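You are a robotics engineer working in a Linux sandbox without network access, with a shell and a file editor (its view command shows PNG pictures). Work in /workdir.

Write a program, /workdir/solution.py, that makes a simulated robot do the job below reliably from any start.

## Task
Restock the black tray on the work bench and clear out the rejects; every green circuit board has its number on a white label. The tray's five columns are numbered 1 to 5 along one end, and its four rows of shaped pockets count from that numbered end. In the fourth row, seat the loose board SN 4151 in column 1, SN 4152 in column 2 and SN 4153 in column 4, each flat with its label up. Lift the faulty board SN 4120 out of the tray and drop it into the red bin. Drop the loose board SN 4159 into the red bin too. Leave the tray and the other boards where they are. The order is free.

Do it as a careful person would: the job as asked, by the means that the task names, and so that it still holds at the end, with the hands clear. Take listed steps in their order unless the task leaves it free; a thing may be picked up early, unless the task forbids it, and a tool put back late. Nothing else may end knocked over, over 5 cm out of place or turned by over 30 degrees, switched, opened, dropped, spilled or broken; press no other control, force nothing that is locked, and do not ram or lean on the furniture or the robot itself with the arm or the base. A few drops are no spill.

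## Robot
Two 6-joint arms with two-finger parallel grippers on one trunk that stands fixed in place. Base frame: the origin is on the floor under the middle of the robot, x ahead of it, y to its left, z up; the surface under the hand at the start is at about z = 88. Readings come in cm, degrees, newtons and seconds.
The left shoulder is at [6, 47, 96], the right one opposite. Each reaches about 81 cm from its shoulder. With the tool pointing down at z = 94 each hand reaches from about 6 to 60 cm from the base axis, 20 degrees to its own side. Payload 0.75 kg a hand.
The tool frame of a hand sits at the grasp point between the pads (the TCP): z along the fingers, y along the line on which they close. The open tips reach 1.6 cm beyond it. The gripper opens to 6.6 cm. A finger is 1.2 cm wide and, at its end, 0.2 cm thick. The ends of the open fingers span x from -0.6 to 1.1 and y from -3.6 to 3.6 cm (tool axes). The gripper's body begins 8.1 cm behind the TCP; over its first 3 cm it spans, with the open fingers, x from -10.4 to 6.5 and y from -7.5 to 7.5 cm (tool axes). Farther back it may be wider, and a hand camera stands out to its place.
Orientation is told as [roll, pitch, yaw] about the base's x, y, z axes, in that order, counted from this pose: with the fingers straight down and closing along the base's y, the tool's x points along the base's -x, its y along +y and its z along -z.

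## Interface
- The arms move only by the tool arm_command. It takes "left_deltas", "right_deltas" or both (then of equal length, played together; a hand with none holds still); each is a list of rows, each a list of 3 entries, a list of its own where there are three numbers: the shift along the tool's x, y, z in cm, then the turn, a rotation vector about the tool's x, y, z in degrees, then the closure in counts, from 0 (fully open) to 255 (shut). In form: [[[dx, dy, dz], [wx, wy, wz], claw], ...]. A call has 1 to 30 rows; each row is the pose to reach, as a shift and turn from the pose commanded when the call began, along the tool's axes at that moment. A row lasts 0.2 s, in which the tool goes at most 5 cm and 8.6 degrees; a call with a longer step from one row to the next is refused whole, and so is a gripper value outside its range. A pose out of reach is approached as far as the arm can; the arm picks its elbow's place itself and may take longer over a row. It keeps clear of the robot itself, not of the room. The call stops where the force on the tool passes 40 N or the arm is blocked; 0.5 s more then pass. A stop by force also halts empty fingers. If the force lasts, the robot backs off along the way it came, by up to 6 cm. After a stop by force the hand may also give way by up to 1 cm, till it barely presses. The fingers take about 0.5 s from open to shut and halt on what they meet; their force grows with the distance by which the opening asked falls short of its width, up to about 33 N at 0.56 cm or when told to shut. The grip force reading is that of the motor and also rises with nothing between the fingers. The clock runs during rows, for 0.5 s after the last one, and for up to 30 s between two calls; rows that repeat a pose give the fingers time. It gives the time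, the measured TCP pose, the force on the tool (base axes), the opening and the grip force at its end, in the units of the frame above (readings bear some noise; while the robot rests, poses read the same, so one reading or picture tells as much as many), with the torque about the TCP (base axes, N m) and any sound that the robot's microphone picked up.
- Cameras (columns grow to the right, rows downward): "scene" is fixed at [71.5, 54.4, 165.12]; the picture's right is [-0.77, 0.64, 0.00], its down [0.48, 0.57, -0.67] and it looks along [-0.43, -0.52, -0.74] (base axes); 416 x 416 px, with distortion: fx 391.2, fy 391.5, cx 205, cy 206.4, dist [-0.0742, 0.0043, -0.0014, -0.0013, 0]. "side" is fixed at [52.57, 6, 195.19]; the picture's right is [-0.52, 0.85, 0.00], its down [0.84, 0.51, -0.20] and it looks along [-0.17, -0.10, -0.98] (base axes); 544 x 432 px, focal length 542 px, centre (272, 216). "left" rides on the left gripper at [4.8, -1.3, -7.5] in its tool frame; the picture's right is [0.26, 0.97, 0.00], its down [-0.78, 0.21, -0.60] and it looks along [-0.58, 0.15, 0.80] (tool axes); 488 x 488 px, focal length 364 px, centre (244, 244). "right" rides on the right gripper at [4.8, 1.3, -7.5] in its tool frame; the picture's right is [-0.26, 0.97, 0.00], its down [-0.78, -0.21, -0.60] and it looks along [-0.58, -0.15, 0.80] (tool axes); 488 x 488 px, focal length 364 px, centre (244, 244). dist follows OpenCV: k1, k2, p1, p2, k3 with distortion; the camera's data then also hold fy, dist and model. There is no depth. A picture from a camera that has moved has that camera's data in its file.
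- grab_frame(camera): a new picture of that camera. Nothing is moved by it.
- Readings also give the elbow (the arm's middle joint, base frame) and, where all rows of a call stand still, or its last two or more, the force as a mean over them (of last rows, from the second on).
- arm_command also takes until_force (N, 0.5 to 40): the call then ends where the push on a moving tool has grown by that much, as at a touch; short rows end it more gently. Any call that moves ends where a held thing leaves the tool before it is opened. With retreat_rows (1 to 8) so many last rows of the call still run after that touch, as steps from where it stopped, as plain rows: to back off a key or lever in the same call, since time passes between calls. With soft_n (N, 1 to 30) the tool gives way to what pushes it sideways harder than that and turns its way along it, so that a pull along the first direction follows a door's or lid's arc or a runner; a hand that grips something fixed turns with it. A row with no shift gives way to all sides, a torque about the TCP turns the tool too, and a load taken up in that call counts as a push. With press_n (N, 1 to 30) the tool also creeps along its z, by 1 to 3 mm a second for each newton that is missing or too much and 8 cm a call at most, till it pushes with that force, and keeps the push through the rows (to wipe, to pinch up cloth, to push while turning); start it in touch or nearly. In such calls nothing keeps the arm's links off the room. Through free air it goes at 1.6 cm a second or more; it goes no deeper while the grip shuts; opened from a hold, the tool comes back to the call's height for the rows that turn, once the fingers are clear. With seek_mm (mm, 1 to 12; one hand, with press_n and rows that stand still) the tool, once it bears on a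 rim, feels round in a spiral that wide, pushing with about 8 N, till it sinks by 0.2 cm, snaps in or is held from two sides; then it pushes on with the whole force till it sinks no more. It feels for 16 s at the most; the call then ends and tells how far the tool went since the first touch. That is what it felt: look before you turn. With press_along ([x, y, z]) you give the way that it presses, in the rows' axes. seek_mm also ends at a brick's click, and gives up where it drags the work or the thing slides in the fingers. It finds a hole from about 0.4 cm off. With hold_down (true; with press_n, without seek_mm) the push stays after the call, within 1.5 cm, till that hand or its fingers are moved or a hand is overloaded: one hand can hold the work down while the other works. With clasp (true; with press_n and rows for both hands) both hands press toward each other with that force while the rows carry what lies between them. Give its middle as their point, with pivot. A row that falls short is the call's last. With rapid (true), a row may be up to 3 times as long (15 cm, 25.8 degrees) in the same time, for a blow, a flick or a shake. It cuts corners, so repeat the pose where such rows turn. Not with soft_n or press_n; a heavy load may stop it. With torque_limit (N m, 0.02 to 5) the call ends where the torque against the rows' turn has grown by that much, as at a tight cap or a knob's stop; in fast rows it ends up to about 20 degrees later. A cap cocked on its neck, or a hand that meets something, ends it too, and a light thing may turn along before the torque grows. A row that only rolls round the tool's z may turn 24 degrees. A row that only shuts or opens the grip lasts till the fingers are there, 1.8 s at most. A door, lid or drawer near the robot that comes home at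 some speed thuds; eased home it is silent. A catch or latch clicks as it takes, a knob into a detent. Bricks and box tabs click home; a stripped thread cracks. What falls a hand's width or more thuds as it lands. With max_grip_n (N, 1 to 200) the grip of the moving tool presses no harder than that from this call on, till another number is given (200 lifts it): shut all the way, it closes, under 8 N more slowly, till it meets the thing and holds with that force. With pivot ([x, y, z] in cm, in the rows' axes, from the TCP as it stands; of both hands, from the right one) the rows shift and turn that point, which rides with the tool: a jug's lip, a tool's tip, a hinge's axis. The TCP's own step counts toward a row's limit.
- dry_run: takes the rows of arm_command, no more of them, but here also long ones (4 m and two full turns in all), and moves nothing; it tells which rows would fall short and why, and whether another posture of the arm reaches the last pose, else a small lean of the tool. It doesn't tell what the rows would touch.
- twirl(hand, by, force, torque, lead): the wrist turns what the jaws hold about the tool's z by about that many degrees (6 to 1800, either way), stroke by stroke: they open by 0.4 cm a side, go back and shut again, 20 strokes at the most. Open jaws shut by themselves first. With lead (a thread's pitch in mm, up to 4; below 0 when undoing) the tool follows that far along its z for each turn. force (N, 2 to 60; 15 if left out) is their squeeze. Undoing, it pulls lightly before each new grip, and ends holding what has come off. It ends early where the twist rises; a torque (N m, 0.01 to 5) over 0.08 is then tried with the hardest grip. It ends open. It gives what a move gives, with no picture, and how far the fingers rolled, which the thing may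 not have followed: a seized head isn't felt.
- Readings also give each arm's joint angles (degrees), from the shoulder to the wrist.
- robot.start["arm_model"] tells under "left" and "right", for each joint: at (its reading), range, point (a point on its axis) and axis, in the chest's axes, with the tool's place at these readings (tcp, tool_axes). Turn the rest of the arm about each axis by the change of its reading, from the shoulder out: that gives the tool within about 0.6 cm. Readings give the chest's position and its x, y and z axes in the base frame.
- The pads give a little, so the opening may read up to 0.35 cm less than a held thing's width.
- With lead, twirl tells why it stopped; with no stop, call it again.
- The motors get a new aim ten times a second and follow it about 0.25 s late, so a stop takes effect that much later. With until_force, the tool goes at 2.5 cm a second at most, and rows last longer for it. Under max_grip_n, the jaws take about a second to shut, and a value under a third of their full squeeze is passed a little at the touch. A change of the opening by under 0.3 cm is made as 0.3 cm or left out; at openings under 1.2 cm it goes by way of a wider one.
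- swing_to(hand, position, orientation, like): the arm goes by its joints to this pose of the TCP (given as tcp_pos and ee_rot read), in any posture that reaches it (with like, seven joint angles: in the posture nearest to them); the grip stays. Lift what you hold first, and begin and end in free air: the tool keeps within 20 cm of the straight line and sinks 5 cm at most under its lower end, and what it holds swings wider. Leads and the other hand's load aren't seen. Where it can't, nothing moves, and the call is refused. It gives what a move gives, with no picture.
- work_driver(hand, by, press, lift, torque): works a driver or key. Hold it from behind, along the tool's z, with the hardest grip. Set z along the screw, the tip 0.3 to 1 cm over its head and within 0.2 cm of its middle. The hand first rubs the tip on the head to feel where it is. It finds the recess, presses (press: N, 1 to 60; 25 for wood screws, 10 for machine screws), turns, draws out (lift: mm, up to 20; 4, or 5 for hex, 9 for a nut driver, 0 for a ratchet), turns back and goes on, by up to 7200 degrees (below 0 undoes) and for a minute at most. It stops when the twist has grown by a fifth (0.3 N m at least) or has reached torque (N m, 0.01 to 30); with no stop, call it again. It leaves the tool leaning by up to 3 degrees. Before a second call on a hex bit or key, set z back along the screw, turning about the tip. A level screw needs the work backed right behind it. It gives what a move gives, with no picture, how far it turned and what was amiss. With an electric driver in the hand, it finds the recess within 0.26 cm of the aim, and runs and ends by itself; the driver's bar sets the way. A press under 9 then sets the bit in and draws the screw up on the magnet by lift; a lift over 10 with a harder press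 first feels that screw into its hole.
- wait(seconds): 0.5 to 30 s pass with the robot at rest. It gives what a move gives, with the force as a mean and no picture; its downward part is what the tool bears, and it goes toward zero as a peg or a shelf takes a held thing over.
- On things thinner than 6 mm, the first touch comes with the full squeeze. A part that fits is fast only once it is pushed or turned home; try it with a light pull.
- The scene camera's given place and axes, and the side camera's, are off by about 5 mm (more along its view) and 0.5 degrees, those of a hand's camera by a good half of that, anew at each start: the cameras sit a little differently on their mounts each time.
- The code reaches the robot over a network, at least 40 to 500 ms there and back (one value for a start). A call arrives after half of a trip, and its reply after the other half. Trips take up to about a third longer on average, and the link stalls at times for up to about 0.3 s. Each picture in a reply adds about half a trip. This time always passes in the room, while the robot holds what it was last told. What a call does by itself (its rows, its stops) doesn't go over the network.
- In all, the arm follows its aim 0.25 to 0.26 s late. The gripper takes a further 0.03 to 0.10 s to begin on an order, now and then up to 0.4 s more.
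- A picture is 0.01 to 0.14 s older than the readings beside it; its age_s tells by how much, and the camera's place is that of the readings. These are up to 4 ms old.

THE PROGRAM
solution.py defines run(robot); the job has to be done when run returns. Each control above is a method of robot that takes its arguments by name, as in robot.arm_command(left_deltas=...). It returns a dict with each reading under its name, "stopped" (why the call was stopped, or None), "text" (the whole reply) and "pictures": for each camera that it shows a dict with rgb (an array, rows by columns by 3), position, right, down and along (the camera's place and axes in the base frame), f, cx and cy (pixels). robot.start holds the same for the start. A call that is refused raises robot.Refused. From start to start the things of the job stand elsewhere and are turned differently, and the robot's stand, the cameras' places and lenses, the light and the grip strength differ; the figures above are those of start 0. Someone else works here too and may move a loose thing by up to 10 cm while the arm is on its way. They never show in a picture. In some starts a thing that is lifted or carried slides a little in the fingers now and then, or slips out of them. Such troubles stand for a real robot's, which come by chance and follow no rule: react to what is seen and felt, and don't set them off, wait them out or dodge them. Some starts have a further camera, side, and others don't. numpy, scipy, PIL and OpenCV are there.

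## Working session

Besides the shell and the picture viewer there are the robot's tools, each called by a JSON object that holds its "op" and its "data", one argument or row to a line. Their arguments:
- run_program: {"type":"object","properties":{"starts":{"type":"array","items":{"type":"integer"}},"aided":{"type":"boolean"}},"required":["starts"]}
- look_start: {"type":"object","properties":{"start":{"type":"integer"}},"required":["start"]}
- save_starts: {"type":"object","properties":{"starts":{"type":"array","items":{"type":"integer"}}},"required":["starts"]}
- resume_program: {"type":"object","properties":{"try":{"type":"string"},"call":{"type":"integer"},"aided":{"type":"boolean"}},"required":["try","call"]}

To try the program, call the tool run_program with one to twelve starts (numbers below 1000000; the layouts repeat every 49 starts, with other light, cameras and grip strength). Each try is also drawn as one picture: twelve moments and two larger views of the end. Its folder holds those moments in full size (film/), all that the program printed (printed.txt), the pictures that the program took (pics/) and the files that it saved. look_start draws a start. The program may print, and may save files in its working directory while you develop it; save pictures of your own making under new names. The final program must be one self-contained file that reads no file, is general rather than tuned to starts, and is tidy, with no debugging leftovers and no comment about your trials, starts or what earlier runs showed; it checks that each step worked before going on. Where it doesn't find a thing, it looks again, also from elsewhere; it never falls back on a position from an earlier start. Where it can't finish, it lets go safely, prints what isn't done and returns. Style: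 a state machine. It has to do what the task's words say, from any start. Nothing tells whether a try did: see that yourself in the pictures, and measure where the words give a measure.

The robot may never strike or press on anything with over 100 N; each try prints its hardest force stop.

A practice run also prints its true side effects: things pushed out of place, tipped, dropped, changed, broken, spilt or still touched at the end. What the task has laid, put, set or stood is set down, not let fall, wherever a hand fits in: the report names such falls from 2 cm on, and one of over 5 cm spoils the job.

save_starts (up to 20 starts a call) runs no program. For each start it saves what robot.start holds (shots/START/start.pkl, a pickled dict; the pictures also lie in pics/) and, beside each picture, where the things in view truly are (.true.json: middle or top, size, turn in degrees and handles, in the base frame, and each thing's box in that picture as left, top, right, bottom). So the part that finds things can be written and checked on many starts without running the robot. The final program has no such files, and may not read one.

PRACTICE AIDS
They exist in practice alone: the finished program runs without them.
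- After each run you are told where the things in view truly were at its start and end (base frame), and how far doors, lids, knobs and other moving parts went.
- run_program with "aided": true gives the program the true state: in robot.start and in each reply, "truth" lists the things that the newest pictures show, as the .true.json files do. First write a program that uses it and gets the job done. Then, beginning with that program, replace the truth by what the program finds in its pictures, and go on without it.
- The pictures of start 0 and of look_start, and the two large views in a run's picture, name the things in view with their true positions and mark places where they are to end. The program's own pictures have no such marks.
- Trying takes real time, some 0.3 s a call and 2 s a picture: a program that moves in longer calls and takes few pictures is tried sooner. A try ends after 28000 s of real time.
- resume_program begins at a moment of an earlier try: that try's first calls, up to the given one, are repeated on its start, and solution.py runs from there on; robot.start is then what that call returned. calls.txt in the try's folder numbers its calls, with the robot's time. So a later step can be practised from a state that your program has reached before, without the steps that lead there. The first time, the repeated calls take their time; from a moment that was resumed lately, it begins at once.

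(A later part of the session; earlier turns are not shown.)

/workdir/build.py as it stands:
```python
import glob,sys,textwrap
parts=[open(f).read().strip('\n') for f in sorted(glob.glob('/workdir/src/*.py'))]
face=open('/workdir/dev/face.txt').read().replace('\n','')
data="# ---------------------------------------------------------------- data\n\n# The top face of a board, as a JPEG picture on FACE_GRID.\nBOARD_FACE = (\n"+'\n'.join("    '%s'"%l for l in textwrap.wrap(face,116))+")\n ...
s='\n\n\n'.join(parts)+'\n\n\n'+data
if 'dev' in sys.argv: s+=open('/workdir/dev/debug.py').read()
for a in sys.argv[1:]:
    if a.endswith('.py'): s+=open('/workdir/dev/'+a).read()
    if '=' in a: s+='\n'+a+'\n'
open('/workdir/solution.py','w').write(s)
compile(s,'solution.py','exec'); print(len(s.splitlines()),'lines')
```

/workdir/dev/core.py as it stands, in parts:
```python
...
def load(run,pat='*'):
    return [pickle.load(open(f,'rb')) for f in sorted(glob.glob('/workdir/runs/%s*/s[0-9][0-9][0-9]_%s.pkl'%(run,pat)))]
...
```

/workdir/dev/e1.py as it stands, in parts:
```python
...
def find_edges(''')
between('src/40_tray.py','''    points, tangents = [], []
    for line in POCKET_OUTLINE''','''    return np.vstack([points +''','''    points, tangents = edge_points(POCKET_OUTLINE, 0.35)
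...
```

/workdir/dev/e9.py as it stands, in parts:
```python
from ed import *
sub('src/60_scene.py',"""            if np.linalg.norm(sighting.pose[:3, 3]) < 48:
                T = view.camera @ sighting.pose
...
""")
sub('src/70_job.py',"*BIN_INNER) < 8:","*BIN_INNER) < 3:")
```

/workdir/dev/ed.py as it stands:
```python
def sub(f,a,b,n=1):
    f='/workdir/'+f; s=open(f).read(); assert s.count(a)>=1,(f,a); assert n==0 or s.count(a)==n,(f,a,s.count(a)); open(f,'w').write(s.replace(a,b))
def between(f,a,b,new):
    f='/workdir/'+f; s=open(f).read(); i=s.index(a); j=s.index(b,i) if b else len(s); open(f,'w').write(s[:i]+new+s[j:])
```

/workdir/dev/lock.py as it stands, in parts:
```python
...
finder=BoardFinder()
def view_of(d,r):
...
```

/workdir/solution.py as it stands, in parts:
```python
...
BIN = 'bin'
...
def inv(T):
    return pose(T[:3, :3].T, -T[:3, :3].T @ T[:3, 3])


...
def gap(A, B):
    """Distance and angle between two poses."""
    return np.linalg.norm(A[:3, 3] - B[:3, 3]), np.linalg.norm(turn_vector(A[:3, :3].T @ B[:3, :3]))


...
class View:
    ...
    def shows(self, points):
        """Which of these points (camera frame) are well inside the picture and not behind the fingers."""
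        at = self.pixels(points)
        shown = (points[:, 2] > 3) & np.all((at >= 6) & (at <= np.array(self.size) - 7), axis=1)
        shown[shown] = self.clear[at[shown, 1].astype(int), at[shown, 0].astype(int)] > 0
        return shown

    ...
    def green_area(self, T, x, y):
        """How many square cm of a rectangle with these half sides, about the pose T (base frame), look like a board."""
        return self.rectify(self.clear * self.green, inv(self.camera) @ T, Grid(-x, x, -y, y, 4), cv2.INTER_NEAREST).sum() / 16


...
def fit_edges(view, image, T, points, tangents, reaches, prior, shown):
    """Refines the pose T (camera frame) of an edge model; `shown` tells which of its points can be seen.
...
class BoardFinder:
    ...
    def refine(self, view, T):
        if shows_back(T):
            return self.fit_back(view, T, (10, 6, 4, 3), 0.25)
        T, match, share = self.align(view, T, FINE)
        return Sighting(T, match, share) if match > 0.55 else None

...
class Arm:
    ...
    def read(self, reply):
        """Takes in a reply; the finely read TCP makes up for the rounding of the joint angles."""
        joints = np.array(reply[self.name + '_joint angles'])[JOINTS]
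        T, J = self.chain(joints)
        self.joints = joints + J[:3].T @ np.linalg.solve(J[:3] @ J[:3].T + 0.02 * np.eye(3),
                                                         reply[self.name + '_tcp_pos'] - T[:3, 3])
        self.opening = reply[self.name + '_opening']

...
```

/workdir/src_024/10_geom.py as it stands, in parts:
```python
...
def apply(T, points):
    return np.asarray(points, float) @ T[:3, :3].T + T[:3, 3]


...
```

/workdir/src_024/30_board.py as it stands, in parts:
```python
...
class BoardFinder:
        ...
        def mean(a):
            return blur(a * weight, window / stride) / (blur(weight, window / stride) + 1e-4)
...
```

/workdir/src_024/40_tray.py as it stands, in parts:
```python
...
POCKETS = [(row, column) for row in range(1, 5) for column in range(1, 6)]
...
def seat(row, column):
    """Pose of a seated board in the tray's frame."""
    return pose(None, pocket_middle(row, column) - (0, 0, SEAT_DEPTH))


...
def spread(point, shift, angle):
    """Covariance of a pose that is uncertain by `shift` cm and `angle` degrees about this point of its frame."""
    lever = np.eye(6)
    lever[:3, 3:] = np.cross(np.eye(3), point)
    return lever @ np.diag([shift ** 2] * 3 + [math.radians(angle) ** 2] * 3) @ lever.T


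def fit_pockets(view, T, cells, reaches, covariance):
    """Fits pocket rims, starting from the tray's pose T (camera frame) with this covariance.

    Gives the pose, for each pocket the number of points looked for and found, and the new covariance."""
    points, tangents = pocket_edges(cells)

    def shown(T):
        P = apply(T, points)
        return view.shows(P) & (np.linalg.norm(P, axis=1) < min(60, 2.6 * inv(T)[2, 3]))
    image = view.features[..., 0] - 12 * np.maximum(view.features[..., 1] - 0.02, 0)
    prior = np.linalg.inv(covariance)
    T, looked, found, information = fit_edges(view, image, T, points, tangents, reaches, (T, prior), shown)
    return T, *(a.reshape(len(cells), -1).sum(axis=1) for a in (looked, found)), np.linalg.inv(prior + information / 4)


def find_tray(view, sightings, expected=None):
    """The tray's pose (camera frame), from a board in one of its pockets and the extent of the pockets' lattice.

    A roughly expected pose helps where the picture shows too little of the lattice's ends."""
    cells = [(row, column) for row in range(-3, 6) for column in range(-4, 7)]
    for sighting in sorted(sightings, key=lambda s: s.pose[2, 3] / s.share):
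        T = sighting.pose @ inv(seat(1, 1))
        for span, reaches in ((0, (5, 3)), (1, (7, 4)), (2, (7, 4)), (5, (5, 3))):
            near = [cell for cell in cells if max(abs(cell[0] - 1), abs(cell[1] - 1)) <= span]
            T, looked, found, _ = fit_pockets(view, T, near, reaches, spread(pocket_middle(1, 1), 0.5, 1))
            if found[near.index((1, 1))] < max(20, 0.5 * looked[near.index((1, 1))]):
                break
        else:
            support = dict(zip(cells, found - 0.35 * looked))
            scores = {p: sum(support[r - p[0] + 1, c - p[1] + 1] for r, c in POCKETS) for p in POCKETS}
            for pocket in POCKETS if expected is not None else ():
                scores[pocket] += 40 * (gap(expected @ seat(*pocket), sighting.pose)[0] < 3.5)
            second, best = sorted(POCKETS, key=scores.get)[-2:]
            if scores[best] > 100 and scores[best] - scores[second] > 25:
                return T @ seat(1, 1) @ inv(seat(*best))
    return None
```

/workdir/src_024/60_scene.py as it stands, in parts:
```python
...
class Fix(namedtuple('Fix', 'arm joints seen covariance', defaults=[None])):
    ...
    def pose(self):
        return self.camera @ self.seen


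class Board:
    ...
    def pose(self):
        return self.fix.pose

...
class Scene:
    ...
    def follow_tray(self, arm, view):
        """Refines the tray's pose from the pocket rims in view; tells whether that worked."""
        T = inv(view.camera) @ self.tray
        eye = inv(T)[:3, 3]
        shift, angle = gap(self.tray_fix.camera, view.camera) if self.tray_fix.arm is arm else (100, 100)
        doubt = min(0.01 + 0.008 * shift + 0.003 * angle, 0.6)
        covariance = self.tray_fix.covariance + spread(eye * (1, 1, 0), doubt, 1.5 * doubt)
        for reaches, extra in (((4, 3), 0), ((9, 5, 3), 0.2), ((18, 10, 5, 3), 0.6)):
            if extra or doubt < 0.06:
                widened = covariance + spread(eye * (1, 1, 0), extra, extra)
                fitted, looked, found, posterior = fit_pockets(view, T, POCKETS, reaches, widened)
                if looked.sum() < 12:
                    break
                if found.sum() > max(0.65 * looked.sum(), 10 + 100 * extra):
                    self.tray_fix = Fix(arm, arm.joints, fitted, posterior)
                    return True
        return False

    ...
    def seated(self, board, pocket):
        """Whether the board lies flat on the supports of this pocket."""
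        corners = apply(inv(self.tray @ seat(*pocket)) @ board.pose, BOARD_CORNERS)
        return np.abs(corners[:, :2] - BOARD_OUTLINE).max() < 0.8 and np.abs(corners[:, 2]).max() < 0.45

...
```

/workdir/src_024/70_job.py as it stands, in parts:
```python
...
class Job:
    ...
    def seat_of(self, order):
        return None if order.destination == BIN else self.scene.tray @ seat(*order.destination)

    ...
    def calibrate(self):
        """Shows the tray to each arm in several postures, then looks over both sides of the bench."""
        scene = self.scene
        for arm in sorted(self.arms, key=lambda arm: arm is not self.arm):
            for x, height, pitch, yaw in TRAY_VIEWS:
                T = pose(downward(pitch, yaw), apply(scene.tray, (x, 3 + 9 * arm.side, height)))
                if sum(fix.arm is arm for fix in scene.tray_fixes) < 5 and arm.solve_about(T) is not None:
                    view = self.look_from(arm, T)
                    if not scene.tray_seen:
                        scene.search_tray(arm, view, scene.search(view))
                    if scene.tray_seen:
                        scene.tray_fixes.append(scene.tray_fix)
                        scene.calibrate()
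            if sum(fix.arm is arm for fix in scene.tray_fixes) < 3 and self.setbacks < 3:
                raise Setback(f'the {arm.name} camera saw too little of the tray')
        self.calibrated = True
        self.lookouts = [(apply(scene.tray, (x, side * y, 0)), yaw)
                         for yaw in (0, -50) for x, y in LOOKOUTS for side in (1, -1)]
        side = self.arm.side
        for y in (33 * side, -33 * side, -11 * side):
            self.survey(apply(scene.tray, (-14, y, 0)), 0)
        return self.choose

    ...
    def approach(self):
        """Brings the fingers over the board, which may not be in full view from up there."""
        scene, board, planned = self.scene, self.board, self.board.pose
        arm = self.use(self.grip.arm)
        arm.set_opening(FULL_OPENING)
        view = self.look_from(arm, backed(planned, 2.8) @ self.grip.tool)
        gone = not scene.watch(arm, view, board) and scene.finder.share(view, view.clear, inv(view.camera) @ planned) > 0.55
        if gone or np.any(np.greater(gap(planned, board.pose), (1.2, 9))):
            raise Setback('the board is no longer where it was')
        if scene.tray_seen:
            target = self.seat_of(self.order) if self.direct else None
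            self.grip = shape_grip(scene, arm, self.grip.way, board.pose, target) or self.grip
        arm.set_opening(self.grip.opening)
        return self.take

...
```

```bash
cd /workdir && cat dev/ed.py && cat > dev/e10.py <<'E'
from ed import *
sub('40_tray.py', '''def fit_pockets(view, T, cells, reaches, covariance):
    """Fits pocket rims, starting from the tray's pose T (camera frame) with this covariance.
''', '''def fit_pockets(view, T, cells, reaches, covariance, shift=(0, 0, 0)):
    """Fits pocket rims, given the tray's pose T (camera frame) with this covariance; the fit begins shifted from it.
''')
sub('40_tray.py', '''    prior = np.linalg.inv(covariance)
    T, looked, found, information = fit_edges(view, image, T, points, tangents, reaches, (T, prior), shown)
''', '''    prior, start = np.linalg.inv(covariance), T @ pose(None, shift)
    T, looked, found, information = fit_edges(view, image, start, points, tangents, reaches, (T, prior), shown)
''')
sub('40_tray.py', '''def find_tray(view''', '''def best_pocket_fit(view, T, reaches, covariance, scatter):
    """The best of the fits that begin up to `scatter` cm from T; a single one may settle on the edge of a board."""
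    shifts = scatter * np.array(list(itertools.product((0, -1, 1) if scatter > 0.1 else (0,), repeat=3)))
    fits = [fit_pockets(view, T, POCKETS, reaches, covariance, shift) for shift in shifts]
    return fits[np.argmax([found.sum() - 0.5 * looked.sum() - 2 * shift.any()
                           for shift, (_, looked, found, _) in zip(shifts, fits)])]


def find_tray(view''')
sub('60_scene.py', '''fit_pockets(view, T, POCKETS, reaches, widened)''', '''best_pocket_fit(view, T, reaches, widened, min(1.2 * doubt, 0.35))''')
sub('70_job.py', '''        if scene.tray_seen:
            target = self.seat_of(self.order) if self.direct else None
''', '''        if scene.tray_seen:
            if self.order.destination != BIN and board.number == self.order.number and scene.seated(board, self.order.destination):
                self.order.done = True
                return self.choose
            target = self.seat_of(self.order) if self.direct else None
''')
E
cd dev && python3 e10.py && cd .. && python3 build.py && cp solution.py /tmp/new.py && cp final_024.py solution.py && cat > dev/lock3.py <<'E'
# sequential replay of follow_tray, old against new, with the recorded and with perturbed priors
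import json,glob,os,pickle,sys,cv2,numpy as np,time,types
np.set_printoptions(precision=2,suppress=True,linewidth=200)
exec(open('/workdir/dev/lock.py').read().split("def one")[0])
OLD=dict(globals()); NEW={}; exec(open('/tmp/new.py').read(),NEW)
class A: joints=None
class FF:
    def __init__(s,arm,j,seen,cov): s.arm,s.seen,s.covariance=arm,seen,cov; s.camera=arm.cam; s.pose=arm.cam@seen
def follow(G,fix,arm,v):
    s=G['Scene'].__new__(G['Scene']); s.tray_fix=fix; G['Fix']=FF
    ok=s.follow_tray(arm,v); return s.tray_fix if ok else None
def one(d):
    out=[]; arms={'left':A(),'right':A()}; fix=None; rng=np.random.default_rng(0)
    for r in pickle.load(open(d+'/rec.pkl','rb')):
        if r['tray0'] is None or not r['tray_seen']: continue
        v=view_of(d,r); arm=arms[r['arm']]; arm.cam=v.camera
        if fix is None: fix=FF(arm,None,inv(v.camera)@r['tray0'],spread(np.zeros(3),.3,.5))
        fix.pose=r['tray0']
        shift,angle=gap(fix.camera,v.camera) if fix.arm is arm else (100,100)
        doubt=min(0.01+0.008*shift+0.003*angle,.6)
        o=follow(globals(),fix,arm,v)
        if doubt>.08 and r['state'] not in('calibrate','locate_tray') and (inv(r['tray'])@v.camera)[2,3]<24:
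            T=inv(v.camera)@r['tray']; wit=[]
            for p in POCKETS:
                S=T@seat(*p)
                if v.shows(S[None,:3,3])[0] and np.linalg.norm(S[:3,3])<24 and v.green_area(r['tray']@seat(*p),4.2,2.5)>15:
                    s=finder.refine(v,S)
                    if s and s.match>.8 and gap(s.pose,S)[0]<.75: wit.append((p,s.pose))
            for k in range(3):
                fix.pose=r['tray0']@pose(None,rng.normal(0,.5*doubt,3)*(k>0))
                oo,nn=follow(globals(),fix,arm,v),follow(NEW,fix,arm,v)
                out.append(dict(d=d,n=r['n'],k=k,state=r['state'],doubt=doubt,T=T,old=oo and oo.seen,new=nn and nn.seen,wit=wit,load=r['load'] is not None))
        if o is not None: fix=o
    return out
if __name__=='__main__':
    from multiprocessing import Pool
    ds=[os.path.dirname(f) for f in sorted(glob.glob('/workdir/runs/02[235]*/rec.pkl')+glob.glob('/workdir/runs/01[01]*/rec.pkl'))]
    with Pool(2) as P: res=sum(P.map(one,ds,1),[])
    pickle.dump(res,open('/tmp/lock3.pkl','wb')); print(len(res))
E
time python3 dev/lock3.py
```

```text
def sub(f,a,b,n=1):
    f='/workdir/'+f; s=open(f).read(); assert s.count(a)>=1,(f,a); assert n==0 or s.count(a)==n,(f,a,s.count(a)); open(f,'w').write(s.replace(a,b))
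def between(f,a,b,new):
    f='/workdir/'+f; s=open(f).read(); i=s.index(a); j=s.index(b,i) if b else len(s); open(f,'w').write(s[:i]+new+s[j:])Traceback (most recent call last):
  File "/workdir/dev/e10.py", line 2, in <module>
    sub('40_tray.py', '''def fit_pockets(view, T, cells, reaches, covariance):
    ~~~^^^^^^^^^^^^^^^^^^^^^^^^^^^^^^^^^^^^^^^^^^^^^^^^^^^^^^^^^^^^^^^^^^^^^^^
        """Fits pocket rims, starting from the tray's pose T (camera frame) with this covariance.
        ^^^^^^^^^^^^^^^^^^^^^^^^^^^^^^^^^^^^^^^^^^^^^^^^^^^^^^^^^^^^^^^^^^^^^^^^^^^^^^^^^^^^^^^^^
    ''', '''def fit_pockets(view, T, cells, reaches, covariance, shift=(0, 0, 0)):
    ^^^^^^^^^^^^^^^^^^^^^^^^^^^^^^^^^^^^^^^^^^^^^^^^^^^^^^^^^^^^^^^^^^^^^^^^^^^^^^
        """Fits pocket rims, given the tray's pose T (camera frame) with this covariance; the fit begins shifted from it.
        ^^^^^^^^^^^^^^^^^^^^^^^^^^^^^^^^^^^^^^^^^^^^^^^^^^^^^^^^^^^^^^^^^^^^^^^^^^^^^^^^^^^^^^^^^^^^^^^^^^^^^^^^^^^^^^^^^
    ''')
    ^^^^
  File "/workdir/dev/ed.py", line 2, in sub
    f='/workdir/'+f; s=open(f).read(); assert s.count(a)>=1,(f,a); assert n==0 or s.count(a)==n,(f,a,s.count(a)); open(f,'w').write(s.replace(a,b))
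                       ~~~~^^^
FileNotFoundError: [Errno 2] No such file or directory: '/workdir/40_tray.py'
python3.13: can't open file '/workdir/dev/dev/lock3.py': [Errno 2] No such file or directory

real	0m0.016s
user	0m0.012s
sys	0m0.004s
```

```bash
cd /workdir && sed -i "s#^sub('\([0-9]\)#sub('src/\1#" dev/e10.py && (cd dev && python3 e10.py) && python3 build.py && cp solution.py /tmp/new.py; cp final_024.py solution.py
cat > /workdir/dev/lock3.py <<'E'
# sequential replay of follow_tray, old against new, with the recorded and with perturbed priors
import json,glob,os,pickle,sys,cv2,numpy as np,time,types
np.set_printoptions(precision=2,suppress=True,linewidth=200)
exec(open('/workdir/dev/lock.py').read().split("def one")[0])
NEW={}; exec(open('/tmp/new.py').read(),NEW)
class A: joints=None
class FF:
    def __init__(s,arm,j,seen,cov): s.arm,s.seen,s.covariance=arm,seen,cov; s.camera=arm.cam; s.pose=arm.cam@seen
def follow(G,fix,arm,v):
    s=G['Scene'].__new__(G['Scene']); s.tray_fix=fix; G['Fix']=FF
    ok=s.follow_tray(arm,v); return s.tray_fix if ok else None
def one(d):
    out=[]; arms={'left':A(),'right':A()}; fix=None; rng=np.random.default_rng(0)
    for r in pickle.load(open(d+'/rec.pkl','rb')):
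        if r['tray0'] is None or not r['tray_seen']: continue
        v=view_of(d,r); arm=arms[r['arm']]; arm.cam=v.camera
        if fix is None: fix=FF(arm,None,inv(v.camera)@r['tray0'],spread(np.zeros(3),.3,.5))
        fix.pose=r['tray0']
        shift,angle=gap(fix.camera,v.camera) if fix.arm is arm else (100,100)
        doubt=min(0.01+0.008*shift+0.003*angle,.6)
        o=follow(globals(),fix,arm,v)
        if doubt>.08 and r['state'] not in('calibrate','locate_tray') and (inv(r['tray'])@v.camera)[2,3]<24:
            T=inv(v.camera)@r['tray']; wit=[]
            for p in POCKETS:
                S=T@seat(*p)
                if v.shows(S[None,:3,3])[0] and np.linalg.norm(S[:3,3])<24 and v.green_area(r['tray']@seat(*p),4.2,2.5)>15:
                    s=finder.refine(v,S)
                    if s and s.match>.8 and gap(s.pose,S)[0]<.75: wit.append((p,s.pose))
            for k in range(3):
                fix.pose=r['tray0']@pose(None,rng.normal(0,.5*doubt,3)*(k>0))
                oo,nn=follow(globals(),fix,arm,v),follow(NEW,fix,arm,v)
                out.append(dict(d=d,n=r['n'],k=k,state=r['state'],doubt=doubt,T=T,old=oo and oo.seen,new=nn and nn.seen,wit=wit,load=r['load'] is not None))
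        if o is not None: fix=o
    return out
if __name__=='__main__':
    from multiprocessing import Pool
    ds=[os.path.dirname(f) for f in sorted(glob.glob('/workdir/runs/02[235]*/rec.pkl')+glob.glob('/workdir/runs/01[01]*/rec.pkl'))]
    with Pool(2) as P: res=sum(P.map(one,ds,1),[])
    pickle.dump(res,open('/tmp/lock3.pkl','wb')); print(len(res))
E
cd /workdir; diff /tmp/new.py final_024.py; time python3 dev/lock3.py
```

```text
2107 lines
681,682c681,682
< def fit_pockets(view, T, cells, reaches, covariance, shift=(0, 0, 0)):
<     """Fits pocket rims, given the tray's pose T (camera frame) with this covariance; the fit begins shifted from it.
---
> def fit_pockets(view, T, cells, reaches, covariance):
>     """Fits pocket rims, starting from the tray's pose T (camera frame) with this covariance.
691,692c691,692
<     prior, start = np.linalg.inv(covariance), T @ pose(None, shift)
<     T, looked, found, information = fit_edges(view, image, start, points, tangents, reaches, (T, prior), shown)
---
>     prior = np.linalg.inv(covariance)
>     T, looked, found, information = fit_edges(view, image, T, points, tangents, reaches, (T, prior), shown)
696,703d695
< def best_pocket_fit(view, T, reaches, covariance, scatter):
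<     """The best of the fits that begin up to `scatter` cm from T; a single one may settle on the edge of a board."""
<     shifts = scatter * np.array(list(itertools.product((0, -1, 1) if scatter > 0.1 else (0,), repeat=3)))
<     fits = [fit_pockets(view, T, POCKETS, reaches, covariance, shift) for shift in shifts]
<     return fits[np.argmax([found.sum() - 0.5 * looked.sum() - 2 * shift.any()
<                            for shift, (_, looked, found, _) in zip(shifts, fits)])]
< 
< 
1172c1164
<                 fitted, looked, found, posterior = best_pocket_fit(view, T, reaches, widened, min(1.2 * doubt, 0.35))
---
>                 fitted, looked, found, posterior = fit_pockets(view, T, POCKETS, reaches, widened)
1813,1815d1804
<             if self.order.destination != BIN and board.number == self.order.number and scene.seated(board, self.order.destination):
<                 self.order.done = True
<                 return self.choose
2904
real	3m36.885s
user	7m0.547s
sys	0m2.577s
```

```bash
cd /workdir && cat > dev/lock4.py <<'E'
exec(open('/workdir/dev/lock.py').read().split("def view_of")[0])
from collections import Counter
res=pickle.load(open('/tmp/lock3.pkl','rb'))
def dz(F,T):
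    p=inv(T)[:3,3]*(1,1,0); return apply(inv(T)@F,p)-p
for pert in (False,True):
    C=Counter()
    for r in res:
        if (r['k']>0)!=pert: continue
        C['n']+=1
        for w in ('old','new'):
            F=r[w]
            if F is None: C[w+' none']+=1; continue
            if r['wit']:
                z=np.mean([(inv(F@seat(*p))@B)[2,3] for p,B in r['wit']])
                C[w+' witnessed']+=1; C[w+' z wrong']+=abs(z+.08)>.25
            C[w+' differs from run']+=np.linalg.norm(dz(F,r['T']))>.25
        if not pert and r['new'] is not None and (r['old'] is None or np.linalg.norm(dz(r['new'],r['old']))>.15):
            print(r['d'][-11:],r['n'],r['state'],'%.2f'%r['doubt'],r['old'] is not None and dz(r['new'],r['old']),[['%.2f'%(inv(F@seat(*p))@B)[2,3] for F in (r['old'],r['new']) if F is not None] for p,B in r['wit']])
        if pert and r['new'] is not None and np.linalg.norm(dz(r['new'],r['T']))>.25:
            print('  P',r['d'][-11:],r['n'],r['state'],'%.2f'%r['doubt'],dz(r['new'],r['T']),[['%.2f'%(inv(F@seat(*p))@B)[2,3] for F in (r['T'],r['new'])] for p,B in r['wit']])
    print(pert,{k:int(v) for k,v in sorted(C.items())})
E
python3 dev/lock4.py | cut -c1-250
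```

```text
/010_start5 65 inspect 0.22 [0.05 0.59 0.06] []
/010_start5 66 prepare 0.32 [ 0.02 -0.11  0.48] [['0.14', '-0.12']]
/010_start9 91 inspect 0.60 [0.38 0.01 0.03] [['-0.10', '-0.12']]
011_start33 87 inspect 0.60 [ 0.13 -0.14  0.57] [['0.45', '-0.10']]
011_start37 19 approach 0.50 [ 0.02 -0.02 -0.2 ] []
22_start108 52 line_up 0.42 False []
025_start46 87 inspect 0.60 [0.37 0.   0.  ] [['-0.12', '-0.12']]
False {'n': 968, 'new differs from run': 5, 'new none': 66, 'new witnessed': 437, 'new z wrong': 0, 'old differs from run': 1, 'old none': 67, 'old witnessed': 437, 'old z wrong': 1}
  P 010_start18 46 prepare 0.60 [ 0.08  0.1  -0.45] []
  P 010_start18 90 inspect 0.60 [-0.27  0.14 -0.7 ] [['-0.12', '0.56']]
  P /010_start4 19 approach 0.52 [-0.05  0.33  0.05] []
  P /010_start5 65 inspect 0.22 [0.13 0.46 0.32] []
  P /010_start5 65 inspect 0.22 [0.12 0.48 0.28] []
  P /010_start5 66 prepare 0.32 [ 0.   -0.11  0.57] [['0.16', '-0.12']]
  P /010_start5 66 prepare 0.32 [ 0.   -0.11  0.57] [['0.16', '-0.13']]
  P /010_start5 69 inspect 0.32 [-0.34  0.07 -0.12] []
  P /010_start9 91 inspect 0.60 [0.38 0.01 0.04] [['-0.10', '-0.12']]
  P /010_start9 91 inspect 0.60 [0.38 0.01 0.03] [['-0.10', '-0.12']]
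  P 011_start30 84 inspect 0.60 [-0.28  0.11 -0.57] [['-0.11', '0.46']]
  P 011_start33 87 inspect 0.60 [ 0.13 -0.14  0.56] [['0.45', '-0.10']]
  P 011_start33 87 inspect 0.60 [ 0.13 -0.14  0.57] [['0.45', '-0.10']]
  P 011_start37 87 inspect 0.60 [-0.47 -0.01 -0.04] [['-0.11', '-0.08']]
  P 011_start39 82 inspect 0.60 [-0.2   0.15 -0.65] [['-0.13', '0.50']]
  P 22_start108 80 inspect 0.60 [ 0.42  0.02 -1.81] [['-0.11', '1.69']]
  P 22_start108 91 inspect 0.60 [-0.24  0.13 -0.64] [['-0.12', '0.47']]
  P 23_start147 43 prepare 0.60 [-0.25  0.11 -0.58] []
  P 23_start156 59 prepare 0.60 [-0.25  0.11 -0.6 ] []
  P 23_start162 86 inspect 0.60 [-0.2   0.14 -0.51] [['-0.06', '0.45']]
  P 025_start46 87 inspect 0.60 [0.37 0.   0.01] [['-0.12', '-0.12']]
  P 025_start46 87 inspect 0.60 [0.37 0.   0.01] [['-0.12', '-0.12']]
True {'n': 1936, 'new differs from run': 22, 'new none': 135, 'new witnessed': 873, 'new z wrong': 6, 'old differs from run': 40, 'old none': 186, 'old witnessed': 835, 'old z wrong': 13}
```

```bash
cd /workdir && cat > dev/e11.py <<'E'
from ed import *
sub('src/40_tray.py', '''def fit_pockets(view, T, cells, reaches, covariance, shift=(0, 0, 0)):
    """Fits pocket rims, given the tray's pose T (camera frame) with this covariance; the fit begins shifted from it.
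''', '''def fit_pockets(view, T, cells, reaches, covariance, start=None):
    """Fits pocket rims, given the tray's pose T (camera frame) with this covariance; it begins at T or at `start`.
''')
sub('src/40_tray.py', '''np.linalg.inv(covariance), T @ pose(None, shift)''', '''np.linalg.inv(covariance), T if start is None else start''')
between('src/40_tray.py', 'def best_pocket_fit', 'def find_tray(view', '''def best_pocket_fit(view, T, reaches, covariance, scatter):
    """A fit may settle on the edges of a board, so it is begun anew `scatter` cm round its result while that helps."""
    def score(fit):
        return fit[2].sum() - 0.5 * fit[1].sum()
    best = fit_pockets(view, T, POCKETS, reaches, covariance)
    for _ in range(3 if scatter > 0.1 else 0):
        rival = max((fit_pockets(view, T, POCKETS, reaches, covariance, best[0] @ pose(None, shift))
                     for shift in itertools.product((-scatter, 0, scatter), repeat=3)), key=score)
        if score(rival) < score(best) + 2:
            break
        best = rival
    return best


''')
sub('src/70_job.py', '''        scene, board, planned = self.scene, self.board, self.board.pose
''', '''        scene, order, board, planned = self.scene, self.order, self.board, self.board.pose
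''')
sub('src/70_job.py', '''            if self.order.destination != BIN and board.number == self.order.number and scene.seated(board, self.order.destination):
                self.order.done = True
                return self.choose
            target = self.seat_of(self.order) if self.direct else None
''', '''            if order.destination != BIN and board.number == order.number and scene.seated(board, order.destination):
                order.done = True
                return self.choose
            target = self.seat_of(order) if self.direct else None
''')
E
(cd dev && python3 e11.py) && python3 build.py && cp solution.py /tmp/new.py; cp final_024.py solution.py; time python3 dev/lock3.py; python3 dev/lock4.py | cut -c1-250
```

```text
2113 lines
2904
/010_start5 65 inspect 0.22 [0.11 0.58 0.07] []
/010_start5 66 prepare 0.32 [ 0.02 -0.11  0.48] [['0.14', '-0.12']]
/010_start9 91 inspect 0.60 [0.38 0.01 0.03] [['-0.10', '-0.12']]
011_start33 87 inspect 0.60 [ 0.13 -0.14  0.57] [['0.45', '-0.10']]
22_start108 52 line_up 0.42 False []
025_start46 87 inspect 0.60 [0.37 0.   0.01] [['-0.12', '-0.12']]
False {'n': 968, 'new differs from run': 5, 'new none': 66, 'new witnessed': 437, 'new z wrong': 0, 'old differs from run': 1, 'old none': 67, 'old witnessed': 437, 'old z wrong': 1}
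  P 010_start17 80 inspect 0.60 [ 0.18  0.14 -0.73] [['-0.09', '0.63']]
  P 010_start19 79 inspect 0.60 [ 0.17  0.14 -0.65] [['-0.11', '0.50']]
  P /010_start4 19 approach 0.52 [-0.05  0.29  0.06] []
  P /010_start5 65 inspect 0.22 [0.13 0.46 0.32] []
  P /010_start5 65 inspect 0.22 [0.12 0.48 0.28] []
  P /010_start5 66 prepare 0.32 [ 0.   -0.11  0.57] [['0.16', '-0.12']]
  P /010_start5 66 prepare 0.32 [ 0.   -0.11  0.57] [['0.16', '-0.13']]
  P /010_start5 99 approach 0.59 [-0.32  0.2  -1.13] [['-0.19', '0.94']]
  P /010_start9 91 inspect 0.60 [0.38 0.01 0.04] [['-0.10', '-0.12']]
  P /010_start9 91 inspect 0.60 [0.38 0.01 0.03] [['-0.10', '-0.12']]
  P 011_start28 83 inspect 0.60 [-0.14  0.14 -0.58] [['-0.10', '0.45']]
  P 011_start33 87 inspect 0.60 [ 0.13 -0.14  0.56] [['0.45', '-0.10']]
  P 011_start33 87 inspect 0.60 [ 0.13 -0.14  0.57] [['0.45', '-0.10']]
  P 23_start164 85 inspect 0.60 [ 0.17  0.15 -0.73] [['-0.12', '0.58']]
  P 025_start46 87 inspect 0.60 [ 0.37 -0.    0.  ] [['-0.12', '-0.12']]
  P 025_start46 87 inspect 0.60 [0.37 0.   0.  ] [['-0.12', '-0.12']]
True {'n': 1936, 'new differs from run': 16, 'new none': 134, 'new witnessed': 874, 'new z wrong': 5, 'old differs from run': 40, 'old none': 186, 'old witnessed': 835, 'old z wrong': 13}
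real	4m13.682s
user	8m16.585s
sys	0m2.361s
```

```bash
cd /workdir && cat > dev/e12.py <<'E'
from ed import *
between('src/40_tray.py', 'def best_pocket_fit', 'def find_tray(view', '''def best_pocket_fit(view, T, reaches, covariance, scatter):
    """A fit may settle too low, on the edges of a board, so it is begun anew round its result while that helps."""
    def score(fit):
        return fit[2].sum() - 0.5 * fit[1].sum()
    best = fit_pockets(view, T, POCKETS, reaches, covariance)
    shifts = scatter * np.array(list(itertools.product((-1, 0, 1), (-1, 0, 1), (-1, 0, 1, 2))))
    for _ in range(3 if scatter > 0.1 else 0):
        starts = [best[0] @ pose(None, shift) for shift in shifts]
        rival = max((fit_pockets(view, T, POCKETS, reaches, covariance, start) for start in starts), key=score)
        if score(rival) < score(best) + 2:
            break
        best = rival
    return best


''')
E
(cd dev && python3 e12.py) && python3 build.py && cp solution.py /tmp/new.py; cp final_024.py solution.py; time python3 dev/lock3.py; python3 dev/lock4.py | cut -c1-250
```

```text
2114 lines
2904
/010_start5 65 inspect 0.22 [0.09 0.59 0.06] []
/010_start5 66 prepare 0.32 [ 0.02 -0.11  0.48] [['0.14', '-0.12']]
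/010_start9 91 inspect 0.60 [0.38 0.01 0.03] [['-0.10', '-0.12']]
011_start33 87 inspect 0.60 [ 0.13 -0.14  0.57] [['0.45', '-0.10']]
22_start108 46 approach 0.43 [-0.09 -0.04  0.13] []
22_start108 52 line_up 0.42 False []
025_start46 87 inspect 0.60 [0.37 0.   0.01] [['-0.12', '-0.13']]
False {'n': 968, 'new differs from run': 5, 'new none': 66, 'new witnessed': 437, 'new z wrong': 0, 'old differs from run': 1, 'old none': 67, 'old witnessed': 437, 'old z wrong': 1}
  P /010_start4 19 approach 0.52 [-0.05  0.29  0.06] []
  P /010_start5 65 inspect 0.22 [0.13 0.45 0.32] []
  P /010_start5 65 inspect 0.22 [0.12 0.48 0.28] []
  P /010_start5 66 prepare 0.32 [ 0.   -0.11  0.57] [['0.16', '-0.12']]
  P /010_start5 66 prepare 0.32 [ 0.   -0.11  0.57] [['0.16', '-0.13']]
  P /010_start5 99 approach 0.59 [-0.32  0.2  -1.13] [['-0.19', '0.94']]
  P /010_start9 91 inspect 0.60 [0.38 0.01 0.04] [['-0.10', '-0.12']]
  P /010_start9 91 inspect 0.60 [0.38 0.01 0.03] [['-0.10', '-0.12']]
  P 011_start33 87 inspect 0.60 [ 0.13 -0.14  0.56] [['0.45', '-0.10']]
  P 011_start33 87 inspect 0.60 [ 0.13 -0.14  0.57] [['0.45', '-0.11']]
  P 025_start46 87 inspect 0.60 [0.37 0.   0.01] [['-0.12', '-0.12']]
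  P 025_start46 87 inspect 0.60 [0.37 0.   0.01] [['-0.12', '-0.12']]
True {'n': 1936, 'new differs from run': 12, 'new none': 134, 'new witnessed': 874, 'new z wrong': 1, 'old differs from run': 40, 'old none': 186, 'old witnessed': 835, 'old z wrong': 13}
real	5m18.911s
user	10m24.493s
sys	0m2.371s
```

```bash
cd /workdir && python3 - <<'E'
import glob,pickle,os,re
import numpy as np
n=m=0
for f in sorted(glob.glob('runs/02[235]*/rec.pkl')+glob.glob('runs/01[01]*/rec.pkl')):
    for r in pickle.load(open(f,'rb')):
        if r['state']=='inspect' and r['tray'] is not None:
            p=np.linalg.inv(r['tray'])@np.r_[r['tool'][:3,3],1]
            if abs(p[1])<20 and p[0]>-27:
                n+=1
                if not r['tray_seen']: m+=1; print(f,r['n'],p[:3].round(1))
print(n,m)
E
python3 build.py; python3 dev/unused.py | tail -5; awk 'length>125' solution.py | wc -l; diff solution.py final_024.py
```

```text
runs/011_start29/rec.pkl 93 [-17.9 -17.7   6.9]
runs/011_start33/rec.pkl 96 [-19.3 -19.    7.5]
runs/023_start160/rec.pkl 116 [-17.3 -18.1   6.5]
296 3
2114 lines
unused run
attrs never read []
8
681,682c681,682
< def fit_pockets(view, T, cells, reaches, covariance, start=None):
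<     """Fits pocket rims, given the tray's pose T (camera frame) with this covariance; it begins at T or at `start`.
---
> def fit_pockets(view, T, cells, reaches, covariance):
>     """Fits pocket rims, starting from the tray's pose T (camera frame) with this covariance.
691,692c691,692
<     prior, start = np.linalg.inv(covariance), T if start is None else start
<     T, looked, found, information = fit_edges(view, image, start, points, tangents, reaches, (T, prior), shown)
---
>     prior = np.linalg.inv(covariance)
>     T, looked, found, information = fit_edges(view, image, T, points, tangents, reaches, (T, prior), shown)
696,710d695
< def best_pocket_fit(view, T, reaches, covariance, scatter):
<     """A fit may settle too low, on the edges of a board, so it is begun anew round its result while that helps."""
<     def score(fit):
<         return fit[2].sum() - 0.5 * fit[1].sum()
<     best = fit_pockets(view, T, POCKETS, reaches, covariance)
<     shifts = scatter * np.array(list(itertools.product((-1, 0, 1), (-1, 0, 1), (-1, 0, 1, 2))))
<     for _ in range(3 if scatter > 0.1 else 0):
<         starts = [best[0] @ pose(None, shift) for shift in shifts]
<         rival = max((fit_pockets(view, T, POCKETS, reaches, covariance, start) for start in starts), key=score)
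<         if score(rival) < score(best) + 2:
<             break
<         best = rival
<     return best
< 
< 
1179c1164
<                 fitted, looked, found, posterior = best_pocket_fit(view, T, reaches, widened, min(1.2 * doubt, 0.35))
---
>                 fitted, looked, found, posterior = fit_pockets(view, T, POCKETS, reaches, widened)
1812c1797
<         scene, order, board, planned = self.scene, self.order, self.board, self.board.pose
---
>         scene, board, planned = self.scene, self.board, self.board.pose
1820,1823c1805
<             if order.destination != BIN and board.number == order.number and scene.seated(board, order.destination):
<                 order.done = True
<                 return self.choose
<             target = self.seat_of(order) if self.direct else None
---
>             target = self.seat_of(self.order) if self.direct else None
```

```bash
cd /workdir && cp solution.py final_027.py && cp -r src src_027
```

```text
(no output)
```

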